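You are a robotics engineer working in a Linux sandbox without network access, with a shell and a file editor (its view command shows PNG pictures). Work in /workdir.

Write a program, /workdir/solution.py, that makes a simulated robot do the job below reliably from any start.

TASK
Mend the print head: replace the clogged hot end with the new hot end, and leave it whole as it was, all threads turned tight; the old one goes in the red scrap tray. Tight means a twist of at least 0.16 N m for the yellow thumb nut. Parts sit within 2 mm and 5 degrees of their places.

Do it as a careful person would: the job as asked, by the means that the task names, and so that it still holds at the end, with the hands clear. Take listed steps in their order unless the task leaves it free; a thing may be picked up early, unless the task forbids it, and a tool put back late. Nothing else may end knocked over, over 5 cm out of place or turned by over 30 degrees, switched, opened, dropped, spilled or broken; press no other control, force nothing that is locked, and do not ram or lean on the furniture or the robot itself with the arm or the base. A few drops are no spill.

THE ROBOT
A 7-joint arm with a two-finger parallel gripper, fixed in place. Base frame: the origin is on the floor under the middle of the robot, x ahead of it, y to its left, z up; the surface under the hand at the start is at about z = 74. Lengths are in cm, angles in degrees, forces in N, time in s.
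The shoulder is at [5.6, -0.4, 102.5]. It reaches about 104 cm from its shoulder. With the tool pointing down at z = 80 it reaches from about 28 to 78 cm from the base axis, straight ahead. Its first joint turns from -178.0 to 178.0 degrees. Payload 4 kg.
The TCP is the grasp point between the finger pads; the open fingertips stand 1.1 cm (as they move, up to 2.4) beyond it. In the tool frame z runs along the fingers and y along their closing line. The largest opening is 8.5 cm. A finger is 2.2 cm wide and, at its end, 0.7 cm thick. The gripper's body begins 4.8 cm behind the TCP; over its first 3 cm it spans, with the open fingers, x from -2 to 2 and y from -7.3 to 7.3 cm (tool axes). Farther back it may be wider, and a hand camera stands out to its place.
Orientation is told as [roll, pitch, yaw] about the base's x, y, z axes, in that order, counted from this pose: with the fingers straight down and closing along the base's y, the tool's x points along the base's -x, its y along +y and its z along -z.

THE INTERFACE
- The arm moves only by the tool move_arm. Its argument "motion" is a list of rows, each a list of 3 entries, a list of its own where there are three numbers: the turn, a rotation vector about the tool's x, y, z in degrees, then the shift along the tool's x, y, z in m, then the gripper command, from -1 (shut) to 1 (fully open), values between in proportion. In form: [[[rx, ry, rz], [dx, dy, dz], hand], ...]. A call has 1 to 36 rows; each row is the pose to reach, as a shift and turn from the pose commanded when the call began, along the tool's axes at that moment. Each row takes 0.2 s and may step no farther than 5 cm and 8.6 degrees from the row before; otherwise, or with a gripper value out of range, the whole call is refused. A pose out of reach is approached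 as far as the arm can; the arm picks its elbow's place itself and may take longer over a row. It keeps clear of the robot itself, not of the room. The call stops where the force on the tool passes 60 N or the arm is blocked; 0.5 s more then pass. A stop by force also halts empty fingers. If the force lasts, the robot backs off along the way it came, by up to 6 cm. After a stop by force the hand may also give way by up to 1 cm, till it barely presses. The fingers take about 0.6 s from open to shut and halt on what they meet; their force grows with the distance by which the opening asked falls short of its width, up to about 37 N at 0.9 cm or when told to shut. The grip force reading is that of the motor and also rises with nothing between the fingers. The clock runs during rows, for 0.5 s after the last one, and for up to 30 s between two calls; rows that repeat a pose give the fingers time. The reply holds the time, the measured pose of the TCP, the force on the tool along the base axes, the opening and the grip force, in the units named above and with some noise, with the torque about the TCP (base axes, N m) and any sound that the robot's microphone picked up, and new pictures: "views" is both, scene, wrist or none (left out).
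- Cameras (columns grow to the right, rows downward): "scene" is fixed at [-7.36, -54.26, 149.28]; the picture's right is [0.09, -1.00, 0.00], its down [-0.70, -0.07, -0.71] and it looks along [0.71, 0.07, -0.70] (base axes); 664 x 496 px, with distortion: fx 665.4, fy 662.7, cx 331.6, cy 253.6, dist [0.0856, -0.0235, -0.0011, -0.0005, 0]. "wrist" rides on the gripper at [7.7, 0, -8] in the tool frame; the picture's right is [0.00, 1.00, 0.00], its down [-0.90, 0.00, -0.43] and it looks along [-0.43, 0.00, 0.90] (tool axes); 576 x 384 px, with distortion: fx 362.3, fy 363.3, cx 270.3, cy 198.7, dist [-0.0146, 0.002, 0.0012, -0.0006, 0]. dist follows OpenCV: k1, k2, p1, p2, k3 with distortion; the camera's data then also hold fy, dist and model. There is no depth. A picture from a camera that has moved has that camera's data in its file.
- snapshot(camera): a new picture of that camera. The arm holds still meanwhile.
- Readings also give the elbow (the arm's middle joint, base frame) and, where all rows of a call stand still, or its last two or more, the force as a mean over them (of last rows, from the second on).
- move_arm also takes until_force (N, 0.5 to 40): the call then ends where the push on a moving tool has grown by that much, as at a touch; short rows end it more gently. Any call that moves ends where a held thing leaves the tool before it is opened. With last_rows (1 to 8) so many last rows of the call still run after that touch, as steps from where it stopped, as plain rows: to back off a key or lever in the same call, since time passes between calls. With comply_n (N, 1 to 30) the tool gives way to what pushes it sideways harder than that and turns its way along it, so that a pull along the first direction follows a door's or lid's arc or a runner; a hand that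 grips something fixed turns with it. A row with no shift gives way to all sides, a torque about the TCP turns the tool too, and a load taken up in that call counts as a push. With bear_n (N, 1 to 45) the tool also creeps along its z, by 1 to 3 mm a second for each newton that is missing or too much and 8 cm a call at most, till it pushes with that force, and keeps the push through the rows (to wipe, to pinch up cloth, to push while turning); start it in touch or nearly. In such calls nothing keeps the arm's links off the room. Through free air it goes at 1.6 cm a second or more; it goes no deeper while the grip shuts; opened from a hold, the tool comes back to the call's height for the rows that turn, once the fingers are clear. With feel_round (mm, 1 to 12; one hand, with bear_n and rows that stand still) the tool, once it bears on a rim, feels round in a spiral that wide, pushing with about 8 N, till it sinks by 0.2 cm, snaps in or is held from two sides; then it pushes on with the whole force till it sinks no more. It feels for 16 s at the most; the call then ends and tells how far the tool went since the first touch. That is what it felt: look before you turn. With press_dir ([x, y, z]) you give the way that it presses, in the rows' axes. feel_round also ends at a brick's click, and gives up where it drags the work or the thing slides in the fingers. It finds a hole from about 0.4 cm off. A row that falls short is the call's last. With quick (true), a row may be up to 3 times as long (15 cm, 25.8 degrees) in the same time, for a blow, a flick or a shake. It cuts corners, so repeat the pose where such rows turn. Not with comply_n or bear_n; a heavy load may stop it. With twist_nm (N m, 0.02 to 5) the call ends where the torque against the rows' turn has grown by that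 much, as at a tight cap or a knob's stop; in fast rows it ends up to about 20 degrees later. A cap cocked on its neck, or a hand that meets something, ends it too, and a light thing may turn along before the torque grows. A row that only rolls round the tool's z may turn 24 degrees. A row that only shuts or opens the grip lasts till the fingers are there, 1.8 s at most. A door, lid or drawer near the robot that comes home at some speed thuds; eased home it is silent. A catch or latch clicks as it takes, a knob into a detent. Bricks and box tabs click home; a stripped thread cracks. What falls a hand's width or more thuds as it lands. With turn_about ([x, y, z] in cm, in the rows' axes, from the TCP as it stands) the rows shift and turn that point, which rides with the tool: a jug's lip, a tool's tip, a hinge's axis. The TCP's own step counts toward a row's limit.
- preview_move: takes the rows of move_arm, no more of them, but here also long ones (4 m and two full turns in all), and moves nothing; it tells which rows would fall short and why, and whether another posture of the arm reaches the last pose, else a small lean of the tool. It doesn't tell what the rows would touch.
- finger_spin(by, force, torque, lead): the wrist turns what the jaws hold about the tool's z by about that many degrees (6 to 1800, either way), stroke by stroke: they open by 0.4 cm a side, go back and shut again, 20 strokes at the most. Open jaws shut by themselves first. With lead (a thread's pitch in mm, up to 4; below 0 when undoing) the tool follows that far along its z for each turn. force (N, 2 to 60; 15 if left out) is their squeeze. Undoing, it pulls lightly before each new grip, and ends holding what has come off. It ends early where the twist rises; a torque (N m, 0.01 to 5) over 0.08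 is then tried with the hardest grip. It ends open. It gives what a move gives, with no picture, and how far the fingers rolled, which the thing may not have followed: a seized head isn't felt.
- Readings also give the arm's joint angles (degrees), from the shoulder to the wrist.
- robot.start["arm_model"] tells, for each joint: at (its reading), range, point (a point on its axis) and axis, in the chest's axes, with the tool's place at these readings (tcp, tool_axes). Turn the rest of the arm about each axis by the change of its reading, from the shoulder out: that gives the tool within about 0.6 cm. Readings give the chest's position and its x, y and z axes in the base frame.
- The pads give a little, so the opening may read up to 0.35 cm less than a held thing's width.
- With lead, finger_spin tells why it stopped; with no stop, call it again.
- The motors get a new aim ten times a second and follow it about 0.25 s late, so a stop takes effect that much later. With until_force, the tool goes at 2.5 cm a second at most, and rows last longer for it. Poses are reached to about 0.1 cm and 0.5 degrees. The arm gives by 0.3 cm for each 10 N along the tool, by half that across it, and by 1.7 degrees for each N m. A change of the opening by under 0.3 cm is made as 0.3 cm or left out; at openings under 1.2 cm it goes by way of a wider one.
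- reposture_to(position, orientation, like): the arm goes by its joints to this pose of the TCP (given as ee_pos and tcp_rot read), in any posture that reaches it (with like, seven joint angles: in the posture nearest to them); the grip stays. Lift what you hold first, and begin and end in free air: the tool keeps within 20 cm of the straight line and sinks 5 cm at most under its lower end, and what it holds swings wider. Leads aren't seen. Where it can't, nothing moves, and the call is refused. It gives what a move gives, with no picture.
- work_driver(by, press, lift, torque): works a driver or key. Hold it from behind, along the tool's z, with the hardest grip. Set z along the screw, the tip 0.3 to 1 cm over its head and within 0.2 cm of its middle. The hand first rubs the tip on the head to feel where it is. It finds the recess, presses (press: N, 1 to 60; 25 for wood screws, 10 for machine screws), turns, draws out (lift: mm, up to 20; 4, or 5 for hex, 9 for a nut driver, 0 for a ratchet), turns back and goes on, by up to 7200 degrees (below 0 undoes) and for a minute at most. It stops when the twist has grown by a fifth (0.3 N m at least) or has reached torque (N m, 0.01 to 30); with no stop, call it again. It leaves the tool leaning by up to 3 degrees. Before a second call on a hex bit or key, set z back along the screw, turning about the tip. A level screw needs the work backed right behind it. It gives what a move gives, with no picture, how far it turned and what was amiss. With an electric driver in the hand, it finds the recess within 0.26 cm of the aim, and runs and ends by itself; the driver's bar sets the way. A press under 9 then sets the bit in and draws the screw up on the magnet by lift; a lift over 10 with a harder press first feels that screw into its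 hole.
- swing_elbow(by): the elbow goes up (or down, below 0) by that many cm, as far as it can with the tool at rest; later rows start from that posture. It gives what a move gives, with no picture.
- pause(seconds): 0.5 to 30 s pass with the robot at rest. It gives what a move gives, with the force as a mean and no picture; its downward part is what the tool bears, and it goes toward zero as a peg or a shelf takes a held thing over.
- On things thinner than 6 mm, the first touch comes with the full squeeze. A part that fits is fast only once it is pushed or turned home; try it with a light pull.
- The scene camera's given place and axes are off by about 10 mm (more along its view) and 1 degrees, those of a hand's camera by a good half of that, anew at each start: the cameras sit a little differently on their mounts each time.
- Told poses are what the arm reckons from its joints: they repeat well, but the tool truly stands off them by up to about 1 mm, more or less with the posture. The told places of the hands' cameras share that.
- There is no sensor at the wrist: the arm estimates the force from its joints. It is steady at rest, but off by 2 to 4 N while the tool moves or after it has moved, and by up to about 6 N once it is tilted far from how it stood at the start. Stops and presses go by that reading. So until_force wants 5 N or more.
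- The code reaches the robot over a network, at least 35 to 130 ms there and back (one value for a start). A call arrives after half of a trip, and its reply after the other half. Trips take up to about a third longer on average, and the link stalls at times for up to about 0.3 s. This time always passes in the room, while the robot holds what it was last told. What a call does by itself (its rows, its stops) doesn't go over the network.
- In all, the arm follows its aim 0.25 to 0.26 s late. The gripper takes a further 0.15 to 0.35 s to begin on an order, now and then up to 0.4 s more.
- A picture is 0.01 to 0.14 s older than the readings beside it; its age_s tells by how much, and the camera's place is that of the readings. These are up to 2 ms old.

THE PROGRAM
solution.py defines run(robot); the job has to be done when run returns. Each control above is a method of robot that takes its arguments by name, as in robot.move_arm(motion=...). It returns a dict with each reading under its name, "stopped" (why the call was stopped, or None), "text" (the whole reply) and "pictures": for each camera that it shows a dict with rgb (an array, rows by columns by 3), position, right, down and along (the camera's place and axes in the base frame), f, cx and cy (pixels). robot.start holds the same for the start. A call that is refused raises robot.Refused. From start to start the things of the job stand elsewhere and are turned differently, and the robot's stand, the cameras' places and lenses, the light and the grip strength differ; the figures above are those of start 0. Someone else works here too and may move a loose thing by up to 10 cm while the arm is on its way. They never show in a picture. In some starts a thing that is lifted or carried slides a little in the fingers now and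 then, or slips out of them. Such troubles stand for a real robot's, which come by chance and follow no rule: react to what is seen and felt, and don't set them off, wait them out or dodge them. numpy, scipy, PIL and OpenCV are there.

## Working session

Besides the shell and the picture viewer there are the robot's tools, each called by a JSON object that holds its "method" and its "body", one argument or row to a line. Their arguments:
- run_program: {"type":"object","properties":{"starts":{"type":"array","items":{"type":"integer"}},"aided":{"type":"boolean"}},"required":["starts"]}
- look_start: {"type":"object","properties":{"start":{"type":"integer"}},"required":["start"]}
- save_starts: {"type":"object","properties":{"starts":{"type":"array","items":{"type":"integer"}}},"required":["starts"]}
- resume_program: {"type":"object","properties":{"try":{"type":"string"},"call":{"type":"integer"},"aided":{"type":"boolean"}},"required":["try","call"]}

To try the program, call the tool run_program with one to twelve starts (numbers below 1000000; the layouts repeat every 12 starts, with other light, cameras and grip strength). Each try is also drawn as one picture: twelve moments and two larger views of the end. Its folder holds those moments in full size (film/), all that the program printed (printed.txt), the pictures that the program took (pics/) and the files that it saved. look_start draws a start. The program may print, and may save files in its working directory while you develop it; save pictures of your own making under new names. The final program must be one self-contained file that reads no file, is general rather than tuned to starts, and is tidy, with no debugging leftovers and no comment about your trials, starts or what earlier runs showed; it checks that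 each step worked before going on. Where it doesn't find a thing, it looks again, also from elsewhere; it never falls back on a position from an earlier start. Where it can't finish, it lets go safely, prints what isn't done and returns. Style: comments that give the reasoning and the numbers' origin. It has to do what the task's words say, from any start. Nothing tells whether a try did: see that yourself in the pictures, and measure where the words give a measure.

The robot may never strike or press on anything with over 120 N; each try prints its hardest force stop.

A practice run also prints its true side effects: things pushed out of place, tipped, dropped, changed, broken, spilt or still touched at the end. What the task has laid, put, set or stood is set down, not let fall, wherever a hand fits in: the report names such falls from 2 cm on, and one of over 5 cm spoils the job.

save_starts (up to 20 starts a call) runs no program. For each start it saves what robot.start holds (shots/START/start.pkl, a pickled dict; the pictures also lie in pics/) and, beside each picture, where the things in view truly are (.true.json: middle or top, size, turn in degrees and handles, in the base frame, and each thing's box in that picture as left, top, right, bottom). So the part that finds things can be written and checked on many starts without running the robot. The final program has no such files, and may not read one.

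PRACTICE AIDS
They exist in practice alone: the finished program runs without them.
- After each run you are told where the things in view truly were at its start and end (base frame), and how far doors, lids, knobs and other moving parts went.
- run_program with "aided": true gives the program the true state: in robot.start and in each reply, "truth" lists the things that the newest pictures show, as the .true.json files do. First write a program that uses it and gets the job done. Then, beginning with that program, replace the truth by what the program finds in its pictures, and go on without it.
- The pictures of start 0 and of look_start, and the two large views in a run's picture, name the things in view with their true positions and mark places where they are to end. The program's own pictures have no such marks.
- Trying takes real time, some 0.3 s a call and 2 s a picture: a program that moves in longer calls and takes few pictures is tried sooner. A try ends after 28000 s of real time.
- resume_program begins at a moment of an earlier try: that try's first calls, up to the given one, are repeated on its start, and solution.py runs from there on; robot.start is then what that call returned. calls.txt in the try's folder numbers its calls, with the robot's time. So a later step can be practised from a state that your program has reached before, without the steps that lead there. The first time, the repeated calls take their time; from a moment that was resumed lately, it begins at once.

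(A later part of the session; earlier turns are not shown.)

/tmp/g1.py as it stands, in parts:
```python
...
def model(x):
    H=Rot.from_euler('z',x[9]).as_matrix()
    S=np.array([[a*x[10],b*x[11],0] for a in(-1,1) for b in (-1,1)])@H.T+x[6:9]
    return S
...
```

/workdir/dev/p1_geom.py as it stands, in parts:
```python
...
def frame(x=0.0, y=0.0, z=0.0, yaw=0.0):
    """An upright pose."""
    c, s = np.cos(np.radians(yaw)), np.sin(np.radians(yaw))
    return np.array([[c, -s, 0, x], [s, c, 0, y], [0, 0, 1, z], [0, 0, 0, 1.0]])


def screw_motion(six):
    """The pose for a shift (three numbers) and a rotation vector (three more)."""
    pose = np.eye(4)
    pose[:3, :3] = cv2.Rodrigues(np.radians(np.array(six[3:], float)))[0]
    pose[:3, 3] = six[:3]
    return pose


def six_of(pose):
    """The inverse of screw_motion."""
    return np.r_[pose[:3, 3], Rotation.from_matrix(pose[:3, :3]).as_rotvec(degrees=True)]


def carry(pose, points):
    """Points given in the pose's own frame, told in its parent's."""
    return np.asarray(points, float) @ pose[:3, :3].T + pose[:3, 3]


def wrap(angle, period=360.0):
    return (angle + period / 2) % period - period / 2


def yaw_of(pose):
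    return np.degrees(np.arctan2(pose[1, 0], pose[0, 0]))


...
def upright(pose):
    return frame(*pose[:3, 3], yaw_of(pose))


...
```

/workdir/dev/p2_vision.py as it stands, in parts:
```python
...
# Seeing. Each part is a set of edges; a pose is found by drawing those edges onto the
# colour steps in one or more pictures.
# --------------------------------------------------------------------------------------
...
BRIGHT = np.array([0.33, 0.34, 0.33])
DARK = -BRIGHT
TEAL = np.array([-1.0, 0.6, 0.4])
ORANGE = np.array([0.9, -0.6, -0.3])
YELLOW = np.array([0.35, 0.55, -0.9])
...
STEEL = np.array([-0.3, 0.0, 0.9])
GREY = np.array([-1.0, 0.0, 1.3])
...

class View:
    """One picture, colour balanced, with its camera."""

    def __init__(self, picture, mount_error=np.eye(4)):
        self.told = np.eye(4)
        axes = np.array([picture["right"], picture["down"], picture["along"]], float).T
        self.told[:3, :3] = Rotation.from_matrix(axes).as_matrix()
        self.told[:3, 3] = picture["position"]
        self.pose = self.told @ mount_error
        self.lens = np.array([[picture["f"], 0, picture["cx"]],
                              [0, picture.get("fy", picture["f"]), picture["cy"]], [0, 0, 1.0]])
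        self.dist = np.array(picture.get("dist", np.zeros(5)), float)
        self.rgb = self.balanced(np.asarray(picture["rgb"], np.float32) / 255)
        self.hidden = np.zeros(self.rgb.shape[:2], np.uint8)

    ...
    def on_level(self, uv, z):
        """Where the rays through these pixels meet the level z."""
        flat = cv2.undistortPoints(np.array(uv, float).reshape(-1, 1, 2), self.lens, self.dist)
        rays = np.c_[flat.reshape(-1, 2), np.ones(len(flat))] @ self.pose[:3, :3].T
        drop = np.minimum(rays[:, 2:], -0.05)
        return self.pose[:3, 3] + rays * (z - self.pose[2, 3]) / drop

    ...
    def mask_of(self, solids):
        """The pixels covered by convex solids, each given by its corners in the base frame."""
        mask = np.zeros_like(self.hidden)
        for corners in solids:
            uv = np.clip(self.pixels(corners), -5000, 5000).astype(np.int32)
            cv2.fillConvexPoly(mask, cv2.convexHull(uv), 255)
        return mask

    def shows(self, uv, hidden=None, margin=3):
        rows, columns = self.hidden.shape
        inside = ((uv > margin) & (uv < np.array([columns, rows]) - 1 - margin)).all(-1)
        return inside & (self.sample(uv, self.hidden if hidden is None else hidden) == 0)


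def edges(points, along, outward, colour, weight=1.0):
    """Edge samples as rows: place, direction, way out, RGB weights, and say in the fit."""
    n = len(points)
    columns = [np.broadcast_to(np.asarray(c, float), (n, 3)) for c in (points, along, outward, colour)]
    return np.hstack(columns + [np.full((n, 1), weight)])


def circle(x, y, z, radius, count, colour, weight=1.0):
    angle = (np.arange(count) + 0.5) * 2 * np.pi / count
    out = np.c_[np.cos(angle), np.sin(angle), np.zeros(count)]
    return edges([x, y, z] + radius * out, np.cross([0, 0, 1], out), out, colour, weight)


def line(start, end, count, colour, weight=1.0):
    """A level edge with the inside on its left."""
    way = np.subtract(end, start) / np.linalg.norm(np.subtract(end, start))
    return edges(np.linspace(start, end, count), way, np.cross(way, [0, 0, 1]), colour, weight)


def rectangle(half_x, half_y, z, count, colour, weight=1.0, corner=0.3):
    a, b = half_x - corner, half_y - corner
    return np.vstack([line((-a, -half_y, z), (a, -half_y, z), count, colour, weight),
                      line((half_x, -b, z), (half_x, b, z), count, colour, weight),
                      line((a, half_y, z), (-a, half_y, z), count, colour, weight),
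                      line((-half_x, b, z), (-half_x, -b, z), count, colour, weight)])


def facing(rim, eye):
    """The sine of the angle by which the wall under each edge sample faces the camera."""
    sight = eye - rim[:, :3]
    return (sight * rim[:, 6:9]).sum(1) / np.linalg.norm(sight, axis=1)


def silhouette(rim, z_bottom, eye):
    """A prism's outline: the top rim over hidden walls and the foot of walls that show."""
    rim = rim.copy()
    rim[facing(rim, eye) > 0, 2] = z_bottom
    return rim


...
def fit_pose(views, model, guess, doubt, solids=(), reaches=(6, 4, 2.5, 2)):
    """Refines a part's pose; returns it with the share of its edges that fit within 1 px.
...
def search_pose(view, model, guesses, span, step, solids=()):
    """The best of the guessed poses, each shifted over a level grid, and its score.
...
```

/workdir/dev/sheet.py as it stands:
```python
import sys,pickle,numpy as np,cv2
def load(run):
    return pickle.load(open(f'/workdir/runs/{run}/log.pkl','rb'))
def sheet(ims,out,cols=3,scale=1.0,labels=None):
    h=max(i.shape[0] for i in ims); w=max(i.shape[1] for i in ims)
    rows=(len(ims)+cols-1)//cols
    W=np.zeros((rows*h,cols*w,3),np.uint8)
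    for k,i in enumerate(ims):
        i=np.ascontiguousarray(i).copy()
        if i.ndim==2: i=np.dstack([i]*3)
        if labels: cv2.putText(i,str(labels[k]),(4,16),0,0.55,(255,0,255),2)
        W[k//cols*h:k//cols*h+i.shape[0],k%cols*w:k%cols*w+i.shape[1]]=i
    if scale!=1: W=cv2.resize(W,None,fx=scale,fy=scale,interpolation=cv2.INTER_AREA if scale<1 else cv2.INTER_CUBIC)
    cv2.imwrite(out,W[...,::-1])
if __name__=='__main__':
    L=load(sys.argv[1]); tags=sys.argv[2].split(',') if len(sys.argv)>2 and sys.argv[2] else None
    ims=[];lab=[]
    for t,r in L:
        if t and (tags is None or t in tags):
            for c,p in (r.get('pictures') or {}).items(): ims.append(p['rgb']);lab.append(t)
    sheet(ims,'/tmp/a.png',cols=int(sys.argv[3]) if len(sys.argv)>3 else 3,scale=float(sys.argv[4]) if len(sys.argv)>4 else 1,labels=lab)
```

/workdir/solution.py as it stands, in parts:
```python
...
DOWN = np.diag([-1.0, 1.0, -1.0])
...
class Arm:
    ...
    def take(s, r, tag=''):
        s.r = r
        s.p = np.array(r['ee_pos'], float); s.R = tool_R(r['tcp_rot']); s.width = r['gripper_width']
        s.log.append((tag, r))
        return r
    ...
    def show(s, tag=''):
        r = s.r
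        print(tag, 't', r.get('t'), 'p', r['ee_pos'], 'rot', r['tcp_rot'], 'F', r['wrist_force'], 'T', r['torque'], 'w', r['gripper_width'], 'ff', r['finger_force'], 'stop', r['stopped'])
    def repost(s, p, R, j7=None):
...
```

View /tmp/a.png

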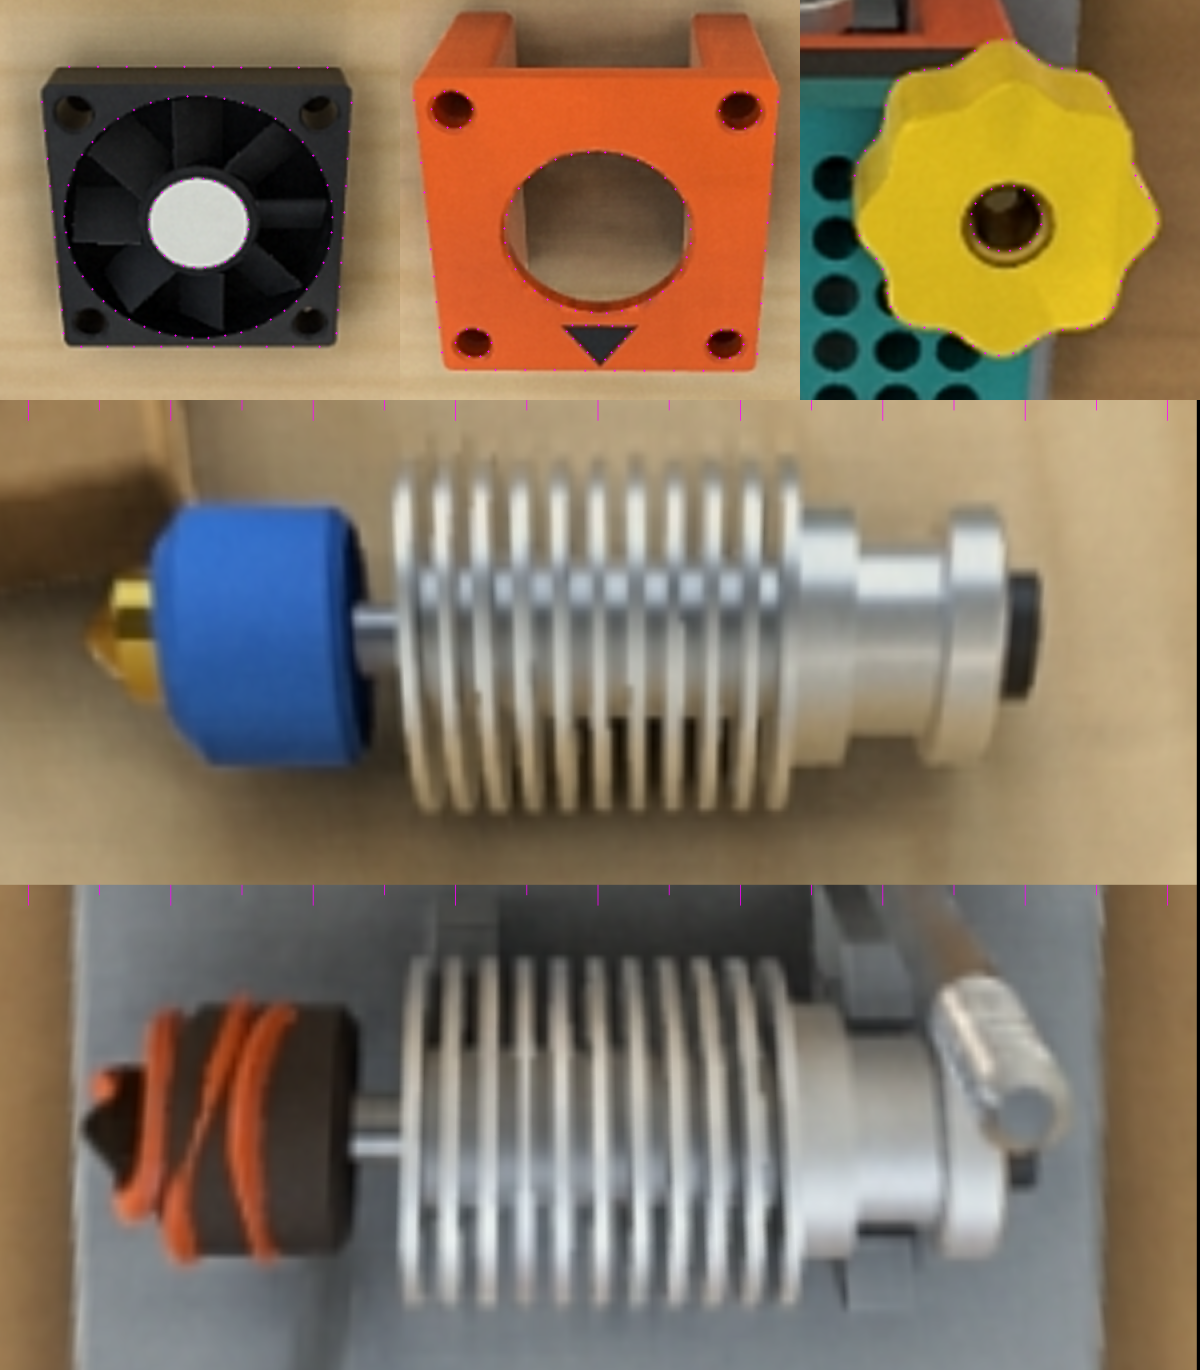

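```bash
cd /workdir
python3 - <<'EOF'
s=open('/workdir/dev/p2_vision.py').read()
s=s.replace('''    def __init__(self, picture, mount_error=np.eye(4)):
        self.told = np.eye(4)
        axes = np.array([picture["right"], picture["down"], picture["along"]], float).T
        self.told[:3, :3] = Rotation.from_matrix(axes).as_matrix()
        self.told[:3, 3] = picture["position"]
        self.pose = self.told @ mount_error
''','''    def __init__(self, picture, pose=None):
        self.pose = told_camera(picture) if pose is None else pose
''')
s=s.replace('''class View:''','''def told_camera(picture):
    pose = np.eye(4)
    axes = np.array([picture["right"], picture["down"], picture["along"]], float).T
    pose[:3, :3] = Rotation.from_matrix(axes).as_matrix()
    pose[:3, 3] = picture["position"]
    return pose


class View:''')
s=s.replace('''    def shows(self''','''    def paint(self, name):
        """The pixels of one colour. Ratios of channels are used, which shade leaves alone."""
        r, g, b = cv2.split(cv2.GaussianBlur(self.rgb, (0, 0), 0.8) + 0.01)
        tests = {
            "teal": lambda: (r < 0.66 * g) & (b > 0.7 * g) & (b < 1.3 * g) & (g > 0.13),
            "yellow": lambda: (b < 0.47 * g) & (g > 0.76 * r) & (g < 1.1 * r) & (r > 0.3),
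            "orange": lambda: (g < 0.56 * r) & (b < 0.78 * g) & (r > 0.3),
            "red": lambda: (g < 0.45 * r) & (b > 0.8 * g) & (b < 0.55 * r) & (r > 0.2),
            "blue": lambda: (b > 1.7 * r) & (b > 1.35 * g) & (b > 0.22),
            "black": lambda: (r < 0.27) & (g < 0.27) & (b < 0.3) & (r < 1.4 * b) & (g < 1.4 * r),
            "white": lambda: (b > 0.85 * r) & (b < 1.2 * r) & (g > 0.45),
            "bench": lambda: (b > 0.56 * r) & (b < 0.8 * r) & (g > 0.8 * r) & (g < 0.97 * r) & (g > 0.3),
        }
        return tests[name]() & (self.hidden == 0)

    def patches(self, name, z, least):
        """Patches of a colour as (middle on level z, area there in cm2), the largest first."""
        mask = cv2.morphologyEx(self.paint(name).astype(np.uint8), cv2.MORPH_CLOSE, np.ones((3, 3)))
        found = []
        for outline in cv2.findContours(mask, cv2.RETR_EXTERNAL, cv2.CHAIN_APPROX_NONE)[0]:
            if len(outline) >= 8:
                m = cv2.moments(self.on_level(outline, z)[:, :2].astype(np.float32))
                if m["m00"] > least:
                    found.append((np.array([m["m10"] / m["m00"], m["m01"] / m["m00"], z]), m["m00"]))
        return sorted(found, key=lambda patch: -patch[1])

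    def shows(self''')
open('/workdir/dev/p2_vision.py','w').write(s)
EOF
cat > dev/p3_models.py <<'EOF'

# --------------------------------------------------------------------------------------
# The parts. Sizes were measured in calibrated close-up pictures. The head's frame lies on
# the bench under its middle, with x away from the nozzle; a flat part's or a nut's lies
# in the middle of its foot, the hot end's in the middle of its fins.
# --------------------------------------------------------------------------------------

STUDS = ((-2.0, 2.0), (2.0, -2.0))
STUD_TOP = 7.55
GRILLE_TOP = 6.9
PLATE_HALF, PLATE_TOP = 6.2, 1.3
PITCH = 0.07  # M4
NUT_HEIGHT, NUT_WIDTH = 1.5, 2.29  # the width is taken over two lobes a side
FIN_RADIUS = 1.1
HOT_END_SEAT = frame(z=3.5)
CORNERS = [(a, b) for a in (-1, 1) for b in (-1, 1)]


def placed(model, pose):
    """A model as it shows when it stands at pose within another's frame."""
    def moved(eye):
        rim = model(carry(inv(pose), eye)).copy()
        rim[:, :3] = carry(pose, rim[:, :3])
        rim[:, 3:6], rim[:, 6:9] = rim[:, 3:6] @ pose[:3, :3].T, rim[:, 6:9] @ pose[:3, :3].T
        return rim
    return moved


def unblocked(rim, eye, corners):
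    """The edge samples whose line of sight misses the upright box with these corners."""
    sight = eye - rim[:, :3] + 1e-9
    ends = (np.array([corners.min(0), corners.max(0)])[:, None] - rim[:, :3]) / sight
    return rim[np.maximum(ends.min(0).max(1), 0) > ends.max(0).min(1)]


SCREWS = np.vstack([circle(5 * a, 5 * b, 1.31, 0.38, 16, STEEL) for a, b in CORNERS]
                   + [circle(5 * a, 5 * b, 1.33, 0.155, 8, DARK) for a, b in CORNERS])
CARRIAGE = rectangle(4.0, 3.6, 1.91, 14, GREY)
GRILLE_HOLES = np.vstack([circle(0.6 * i, 0.6 * j, 0.8, 0.22, 8, DARK)
                          for i in range(-3, 4) for j in range(-3, 4) if i * i + j * j <= 10])
FAN_FACE = np.vstack([circle(0, 0, 0.98, 0.86, 40, BRIGHT), circle(0, 0, 1.0, 2.31, 40, 3 * DARK, 0.7)])
SHROUD_FACE = np.vstack([circle(2 * a, 2 * b, 3.055, 0.285, 10, DARK, 0.6) for a, b in CORNERS]
                        + [line((-1.617, -0.42, 3.1), (-1.617, 0.42, 3.1), 8, -ORANGE),
                           line((-1.734, 0.512, 3.1), (-2.277, 0.09, 3.1), 7, -ORANGE),
                           line((-2.277, -0.09, 3.1), (-1.734, -0.512, 3.1), 7, -ORANGE)])


def base_edges(eye):
    """The plate's screws and the grey carriage."""
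    return np.vstack([SCREWS, silhouette(CARRIAGE, 1.38, eye)])


def grille_edges(eye):
    return np.vstack([GRILLE_HOLES, silhouette(rectangle(2.5, 2.5, 0.8, 16, TEAL, 0.5), 0, eye)])


def fan_edges(eye):
    return np.vstack([FAN_FACE, silhouette(rectangle(2.5, 2.5, 1.0, 14, DARK), 0, eye)])


def shroud_edges(eye):
    """Its top face; the feet of the two side walls add a cue for its lean."""
    rim = rectangle(2.5, 2.5, 3.1, 14, ORANGE, corner=0.35)
    bore = circle(0, 0, 3.1, 1.4, 36, -ORANGE)
    near = facing(bore, eye) > 0  # the far half shows the bore's own orange wall
    feet = silhouette(rim, 0, eye)
    feet = feet[(feet[:, 2] == 0) & (abs(feet[:, 1]) > 1.65)]
    return np.vstack([SHROUD_FACE, rim[facing(rim, eye) < 0], bore[near], feet])


def nut_edges(eye):
    """The outline of the eight-lobed knob, which stands on a narrower boss, and its bore."""
    angle = np.arange(64) * 2 * np.pi / 64
    out = np.c_[np.cos(angle), np.sin(angle), np.zeros(64)]
    radius, slope = 1.171 + 0.069 * np.cos(8 * angle), -0.552 * np.sin(8 * angle)
    along = np.cross([0, 0, 1], out) * radius[:, None] + out * slope[:, None]
    rim = edges(out * radius[:, None] + [0, 0, 1.46], along, out, YELLOW)
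    clear = abs(facing(rim, eye)) > 0.04  # where the outline changes rims, lobes hide each other
    return np.vstack([silhouette(rim, 0.43, eye)[clear], circle(0, 0, 1.38, 0.3, 20, -YELLOW, 0.4)])


def whole_head_edges(eye):
    """The head as it stands at first, with the lobes of its nuts left out."""
    rim = np.vstack([unblocked(base_edges(eye), eye, box(-2.6, 2.6, -2.6, 2.6, 2, 7)),
                     placed(grille_edges, frame(z=6.1))(eye)])
    for x, y in STUDS:
        rim = unblocked(rim, eye, box(x - 1.15, x + 1.15, y - 1.15, y + 1.15, 7.2, 8.4))
    return rim

EOF
cat > dev/p4_arm.py <<'EOF'

# --------------------------------------------------------------------------------------
# The arm. Poses are those of the hand frame: at the TCP, z up along the fingers.
# --------------------------------------------------------------------------------------

FULL_OPENING = 8.5
WRIST_LENGTH = 31.0  # from the TCP up to the wrist's pitch joint (robot.start["arm_model"])
ARM_SPAN = 71.6  # shoulder to that joint, with the elbow still bent by about 25 degrees


class Trouble(Exception):
    """A step didn't work, and trying again hasn't helped."""


def tip_drop(opening):
    """How far the fingertips stand below the TCP.

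    They swing on 5.7 cm links, between the 1.1 cm (open) and 2.4 cm that the robot's data give.
    """
    return 2.4 - 5.7 + np.sqrt(5.7 ** 2 - (opening / 2 - 0.62) ** 2)


def finger_boxes(opening):
    """Pads, finger backs and links as boxes in the hand frame."""
    half, tip = opening / 2, -tip_drop(opening)
    one_side = [box(-1.15, 1.15, half, half + 0.8, tip, tip + 3.8),
                box(-1.2, 1.2, half + 0.3, half + 1.7, tip + 1.6, tip + 3.8),
                box(-1.5, 1.5, half, half + 2.6, tip + 3.4, tip + 5.6),
                box(-2.0, 2.0, 0.0, half + 4.0, tip + 5.2, 8.0)]
    return one_side + [corners * [1, -1, 1] for corners in one_side]


class Arm:
    def __init__(self, robot):
        self.robot = robot
        self.read(robot.start)
        self.aim = self.pose.copy()  # the commanded pose, from which the rows of a call count
        self.opening = min(self.width, FULL_OPENING)  # the commanded opening
        self.mount = inv(self.pose) @ told_camera(robot.start["pictures"]["wrist"])
        joint = robot.start["arm_model"]["point"]
        self.shoulder = np.add(robot.start["chest position"], [joint[0][0], joint[0][1], joint[1][2]])

    def read(self, reply):
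        self.pose = np.eye(4)
        self.pose[:3, :3] = Rotation.from_euler("xyz", reply["tcp_rot"], degrees=True).as_matrix()
        self.pose[:3, 3] = reply["ee_pos"]
        self.width = reply["gripper_width"]
        self.force = np.array(reply["wrist_force"], float)
        self.reply = reply
        return reply

    def bearing(self, point):
        """The direction of a point from the arm's first joint."""
        return np.degrees(np.arctan2(point[1] - self.shoulder[1], point[0] - self.shoulder[0]))

    def roll_of(self, pose):
        """About what the last joint reads there: 0 with the camera on the far side."""
        return wrap(yaw_of(pose) - self.bearing(pose[:3, 3]) - 180)

    def reaches(self, pose):
        return np.linalg.norm(carry(pose, [0, 0, WRIST_LENGTH]) - self.shoulder) <= ARM_SPAN

    def leaned(self, pose, angle, pivot=(0, 0, 0)):
        """The pose with its top tipped toward the robot, about a point of the hand frame."""
        about = frame(*carry(pose, pivot), self.bearing(pose[:3, 3]))
        return about @ screw_motion([0, 0, 0, 0, -angle, 0]) @ inv(about) @ pose

    def within_reach(self, pose, pivot=(0, 0, 0)):
        """The pose, leaned no more than the arm's length asks."""
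        for angle in range(0, 46):
            if self.reaches(self.leaned(pose, angle, pivot)):
                break
        return self.leaned(pose, angle, pivot)

    def send(self, steps, **options):
        """Runs rows given as shifts and turns in the hand frame; tells whether they all ran."""
        grip = float(np.clip(2 * self.opening / FULL_OPENING - 1, -1, 1))
        flip = np.diag(DOWN)[:3]
        rows = [[(flip * step[3:]).tolist(), (flip * step[:3] / 100).tolist(), grip] for step in steps]
        reply = self.read(self.robot.move_arm(motion=rows, **options))
        self.aim = self.pose.copy() if reply["stopped"] else self.aim @ screw_motion(steps[-1])
        return not reply["stopped"]

    def move(self, goal, stride=4.0, **options):
        """Goes straight to goal, stride cm a row at most; tells whether it got to the last row.

        The turn takes the way round that keeps the last joint off its limits at 180 degrees.
        """
        start = self.aim
        turn = (self.roll_of(goal) - self.roll_of(start)
                + wrap(self.bearing(goal[:3, 3]) - self.bearing(start[:3, 3])))
        tip = six_of(inv(frame(yaw=turn) @ start) @ goal)[3:]
        shift = goal[:3, 3] - start[:3, 3]
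        count = int(max(np.linalg.norm(shift) / stride, (abs(turn) + np.linalg.norm(tip)) / 8.3)) + 1
        path = []
        for share in np.arange(1, count + 1) / count:
            pose = frame(yaw=turn * share) @ start @ screw_motion(np.r_[0, 0, 0, tip * share])
            pose[:3, 3] = start[:3, 3] + shift * share
            path.append(pose)
        chunk = 20 if abs(turn) > 150 else 36  # a call's rows stay under half a turn
        for first in range(0, count, chunk):
            if not self.send([six_of(inv(self.aim) @ p) for p in path[first:first + chunk]], **options):
                return False
        return True

    def glide(self, goal, stride=4.0):
        """Goes to goal through free air and checks the arrival; False where it was stopped."""
        for _ in range(3):
            if not self.move(goal, stride):
                return False
            miss = six_of(inv(self.aim) @ self.pose)
            near = np.linalg.norm(miss[:3]) < 0.17 and np.linalg.norm(miss[3:]) < 0.8
            # Friction scatters each arrival by about 0.03 cm, so the reckoning of the commanded
            # pose is drawn only a little toward the reading, unless the two plainly differ.
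            self.aim = self.aim @ screw_motion(miss * (0.3 if near else 1.0))
            if near:
                return True
        return np.linalg.norm(miss[:3]) < 0.5

    def rise(self, z, stride=3.0):
        """Goes straight up to the height z, leaning in where the reach ends."""
        if self.aim[2, 3] >= z - 0.05:
            return True
        return self.move(self.within_reach(frame(z=z - self.aim[2, 3]) @ self.aim), stride)

    def travel(self, goal, z, stride=4.0):
        """Up to the height z at least, across, and down to goal."""
        z = max(z, goal[2, 3])
        over = self.within_reach(frame(z=z - goal[2, 3]) @ goal)
        if not self.rise(z, min(stride, 3.0)):
            return False
        if z - goal[2, 3] > 0.05 and not self.move(over, stride):
            return False
        return self.glide(goal, stride)

    def unwind(self, goal):
        """Goes to goal by the joints, into the plain elbow-up posture."""
        like = [self.bearing(goal[:3, 3]), 45, 0, 60, 0, 75, self.roll_of(goal)]
        angles = Rotation.from_matrix(goal[:3, :3]).as_euler("xyz", degrees=True)
        try:
            self.read(self.robot.reposture_to(position=goal[:3, 3].tolist(), orientation=angles.tolist(),
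                                              like=[float(a) for a in like]))
        except self.robot.Refused:
            return self.glide(goal)
        self.aim = self.pose.copy()
        return True

    def grip(self, opening):
        self.opening = opening
        self.send([np.zeros(6)])
        return self.width

    def look(self):
        """A picture of the hand's camera, at rest and with the fingers masked out.

        The camera's pose is taken from the tool's readings, so that what is seen and what
        is commanded share one frame.
        """
        self.send([np.zeros(6)], views="wrist")
        view = View(self.reply["pictures"]["wrist"], self.pose @ self.mount)
        view.hand = self.pose
        view.hidden = view.mask_of([carry(self.pose, b) for b in finger_boxes(self.width)])
        return view

    def look_from_afar(self):
        return View(self.robot.snapshot(camera="scene")["pictures"]["scene"])

EOF
cat > dev/p5_find.py <<'EOF'

# --------------------------------------------------------------------------------------
# Finding things.
# --------------------------------------------------------------------------------------

USUAL_BENCH = 74.0  # from the robot's data; only the first glance rests on it


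def glimpse_heads(view):
    """Where teal, yellow and orange lie close together, the likeliest place first.

    The card's drawings have the same colours, but are smaller or lack the orange.
    """
    level = USUAL_BENCH + GRILLE_TOP
    others = [view.patches(name, level, 0.3) for name in ("yellow", "orange")]
    ranked = []
    for middle, area in view.patches("teal", level, 4.0):
        near = [sum(a for m, a in found if np.linalg.norm(m - middle) < 6.5) for found in others]
        ranked.append((min(area, 20.0) * min(near[0], 12.0) * min(near[1] + 0.5, 12.0), middle))
    return [middle for score, middle in sorted(ranked, key=lambda item: -item[0]) if score > 0]


def spot_head(view, outward):
    """The whole head's pose in a picture from above, with its x nearer to the bearing outward.

    The two nuts give the diagonal, and their known distance gives the depth.
    """
    level = USUAL_BENCH + GRILLE_TOP + 1.0
    eye = view.pose[:3, 3]
    nuts = [m for m, area in view.patches("yellow", level, 2.0) if area < 16]
    grilles = [m for m, _ in view.patches("teal", level, 5.0)]
    best, best_share = None, 0.6
    for a, b in ((a, b) for i, a in enumerate(nuts) for b in nuts[:i]):
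        middle, span = (a + b) / 2, np.linalg.norm(a - b)
        if not 3.5 < span < 9 or not any(np.linalg.norm(m - middle) < span / 3 for m in grilles):
            continue
        yaw = outward + wrap(np.degrees(np.arctan2(a[1] - b[1], a[0] - b[0])) + 45 - outward, 180)
        scale = np.linalg.norm(np.subtract(*STUDS)) / span
        guesses = [frame(*(eye + (middle - eye) * scale * k - [0, 0, GRILLE_TOP + 1.0]), yaw + turn)
                   for k in (0.96, 0.98, 1, 1.02, 1.04) for turn in (-4, -2, 0, 2, 4)]
        guess, _ = search_pose(view, whole_head_edges, guesses, 0.45, 0.09)
        pose, share = fit_pose([view], whole_head_edges, guess, [0.3, 0.3, 0.6, 1.5, 1.5, 2], reaches=(4, 3, 2))
        if share > best_share:
            best, best_share = pose, share
    return best


def solve_mount(sightings, mount, head):
    """The camera's place on the hand and the head's pose that agree with all sightings.

    A sighting is (hand in the base frame, camera in the head's frame). Also returns the
    largest disagreement left, in cm at the grille.
    """
    top = frame(z=GRILLE_TOP)

    def unpack(x):
        return mount @ screw_motion(x[:6]), head @ frame(*x[6:])

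    def gaps(x):
        new_mount, new_head = unpack(x)
        return np.array([six_of(inv(new_head @ top) @ hand @ new_mount @ inv(camera) @ top)
                         for hand, camera in sightings])

    def residuals(x):
        # A sighting is good to 0.02 cm and 0.1 degrees; the told mount to 0.6 cm and 0.7 degrees.
        return np.r_[(gaps(x) / [0.02, 0.02, 0.02, 0.1, 0.1, 0.1]).ravel(), x[:3] / 0.6, x[3:6] / 0.7]

    x = least_squares(residuals, np.zeros(10), method="lm").x
    return *unpack(x), np.linalg.norm(gaps(x)[:, :3], axis=1).max()

EOF
cat > dev/p6_job.py <<'EOF'

# --------------------------------------------------------------------------------------
# The job.
# --------------------------------------------------------------------------------------


class Repair:
    def __init__(self, robot):
        self.robot = robot
        self.arm = Arm(robot)
        self.head = None

    # ---- getting one's bearings ----

    def lookout(self, point, height=27.0):
        """A hand pose from which the camera looks nearly straight down on a point of the bench.

        The 20 degree lean undoes most of the camera's slant and keeps the hand back from the card.
        """
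        pose = frame(*point[:2], point[2] + height, self.arm.bearing(point) + 180) @ frame(x=5)
        return self.arm.within_reach(self.arm.leaned(pose, 20))

    def find_head(self):
        """Takes a hint from the scene camera and makes sure of it from above."""
        arm = self.arm
        arm.grip(FULL_OPENING)
        high = max(arm.pose[2, 3], USUAL_BENCH + 32)  # the card's top is 27 cm over the bench
        hints = glimpse_heads(View(self.robot.start["pictures"]["scene"]))[:1]
        sweep = [carry(frame(*arm.shoulder, turn), [58, 0, 0]) for turn in (0, -35, -70, 35)]
        for attempt in range(8):
            if not hints:
                if not sweep:
                    break
                hints = [sweep.pop(0)]
            point = np.r_[hints.pop(0)[:2], USUAL_BENCH]
            arm.unwind(self.lookout(point, high - USUAL_BENCH))
            view = arm.look()
            head = spot_head(view, arm.bearing(point))
            if head is not None:
                self.head = upright(head)
                return
            if attempt % 2 == 0:  # the arm has moved, so the scene camera may now see more
                hints = (glimpse_heads(arm.look_from_afar()) + glimpse_heads(view))[:1]
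        raise Trouble("the print head wasn't found")

    def calibrate(self):
        """Finds the camera's true place on the hand, and with it the head's, to about 0.02 cm.

        Turns about the head fix the camera's offset from the tool's axis; shifts fix its twist.
        """
        arm = self.arm
        stations = [(-7, 0, 22, 180), (-1, 5, 16, 180), (-1, -5, 16, 180), (0, 0, 12.5, 180),
                    (0, 0, 12.5, 80), (0, 0, 12.5, 280)]
        told_mount, sightings = arm.mount, []
        for x, y, z, yaw in stations:
            arm.glide(arm.within_reach(self.head @ frame(x, y, z, yaw)))
            view = arm.look()
            seen = spot_head(view, yaw_of(self.head))
            if seen is None:
                continue
            seen, _ = fit_pose([view], whole_head_edges, seen, [1, 1, 1, 5, 5, 5], reaches=(2, 2))
            sightings.append((view.hand, inv(seen) @ view.pose))
            arm.mount, self.head, gap = solve_mount(sightings, told_mount, self.head)
        if len(sightings) < 5 or gap > 0.12:
            raise Trouble("the hand's camera couldn't be calibrated on the head")

    def feel_height(self):
        """Touches a nut's top with shut fingers: pictures can't tell the camera's height on the hand."""
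        arm = self.arm
        top = self.head @ frame(*STUDS[0], GRILLE_TOP + NUT_HEIGHT + tip_drop(0), 180)
        arm.glide(frame(z=2.5) @ top)
        arm.grip(0)
        level = self.lower_until_touch(frame(z=-2.5) @ top)
        if level is None:
            raise Trouble("the head isn't at the height at which it was seen")
        error = frame(z=level - top[2, 3])
        self.head = error @ self.head
        arm.mount = error @ arm.mount
        arm.rise(level + 2)

    def lower_until_touch(self, limit, stride=0.2):
        """Lowers the hand until something bears it; returns the TCP's height there, or None.

        The force reading can trip on the arm's own friction, so a touch only counts where
        the hand then fails to follow another 0.25 cm (about 5 N).
        """
        arm = self.arm
        for _ in range(8):
            arrived = arm.move(limit, stride, until_force=8)
            before = arm.pose[2, 3]
            if arrived and before - limit[2, 3] < 0.15:
                return None
            arm.move(frame(z=before - 0.25 - arm.aim[2, 3]) @ arm.aim, 0.13)
            if arm.pose[2, 3] - arm.aim[2, 3] > 0.13:
                level = arm.pose[2, 3]
                arm.move(frame(z=level - arm.aim[2, 3]) @ arm.aim)
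                return level
        return None

EOF
cat > dev/hooks.py <<'EOF'

# ---- dev hooks ----
import pickle, time
LOG = []
class Spy:
    def __init__(s, robot): s._r = robot; s.start = robot.start; s.Refused = robot.Refused; s.n = 0; LOG.append(('start', {}, robot.start))
    def __getattr__(s, name):
        f = getattr(s._r, name)
        def call(**kw):
            r = f(**kw); s.n += 1
            import sys
            fr = sys._getframe(1); st = []
            while fr and fr.f_code.co_name != 'run': st.append(fr.f_code.co_name); fr = fr.f_back
            LOG.append(('/'.join(st[::-1]) + ':' + name, kw, r)); return r
        return call
def dump(job, name='log.pkl'):
    pickle.dump(dict(log=LOG, mount=job.arm.mount, head=job.head), open(name, 'wb'))
np.set_printoptions(suppress=True, linewidth=200, precision=3)
EOF
cat > dev/t_phase1.py <<'EOF'
def run(robot):
    robot = Spy(robot); job = Repair(robot); arm = job.arm
    try:
        m0 = arm.mount
        job.find_head(); print('head', six_of(job.head))
        job.calibrate(); print('head', six_of(job.head), 'mount', six_of(inv(m0) @ arm.mount), arm.mount[:3,3])
        job.feel_height(); print('head', six_of(job.head), arm.mount[:3,3])
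        arm.grip(8.5)
        for x, y in ((0, 14), (0, -16)):
            arm.travel(job.lookout(carry(job.head, [x, y, 0])), 95); arm.look()
        T = [t for _,_,r in LOG for t in (r.get('truth') or []) if t['name'] == 'new hot end'][-1]
        c = T['centre']; print(T)
        arm.travel(job.lookout([c[0], c[1], 74], 14), 95); arm.look()
        arm.look_from_afar()
    except Trouble as e: print('TROUBLE', e)
    finally: dump(job)
EOF
cat > dev/build.sh <<'EOF'
#!/bin/bash
cd /workdir
if [ -z "$1" ]; then cat dev/p[0-9]_*.py > solution.py; else cat dev/p[0-9]_*.py dev/hooks.py dev/$1 > solution.py; fi
python3 -c "import ast;ast.parse(open('/workdir/solution.py').read())" && python3 -m pyflakes solution.py 2>/dev/null | head
EOF
chmod +x dev/build.sh; dev/build.sh t_phase1.py
cat > /tmp/h1.py <<'EOF'
exec(open('/workdir/dev/off.py').read())
import json,time
for i in range(12):
    s=pickle.load(open(f'/workdir/shots/{i}/start.pkl','rb'))
    tr=[t for t in json.load(open(f'/workdir/shots/{i}/pics/000_scene.true.json'))['things'] if 'grille' in t['name']][0]['centre']
    g=glimpse_heads(View(s['pictures']['scene'])); t0=time.time()
    h=spot_head(View(s['pictures']['wrist']),-20)
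    print(i,tr,[m[:2].round(1).tolist() for m in g], None if h is None else six_of(h),round(time.time()-t0,2))
EOF
python3 /tmp/h1.py
```

```text
0 [45.3, -52.3, 80.5] [[45.3, -51.5]] [ 45.297 -52.125  73.399   0.009   0.533 -44.928] 0.18
1 [69.0, -15.0, 80.5] [[65.8, -15.9]] [ 68.622 -14.695  74.055  -0.291   0.518   0.389] 0.17
2 [38.2, -59.4, 80.5] [[36.5, -59.4]] None 0.02
3 [38.2, -59.4, 80.5] [[39.6, -59.1]] None 0.02
4 [69.0, -25.0, 80.5] [[66.4, -27.9]] None 0.02
5 [69.0, -15.0, 80.5] [[70.2, -14.4], [94.8, -28.6], [92.4, -39.1], [89.1, -42.0]] None 0.02
6 [38.2, -59.4, 80.5] [[35.9, -59.1]] None 0.01
7 [69.0, -5.0, 80.5] [[66.2, -8.2]] None 0.02
8 [69.0, -15.0, 80.5] [[68.4, -16.3]] None 0.02
9 [69.0, 0.0, 80.5] [[71.0, 3.3]] None 0.02
10 [74.0, 0.0, 80.5] [[72.9, -1.3]] None 0.01
11 [69.0, -15.0, 80.5] [[69.3, -15.4]] None 0.02
```

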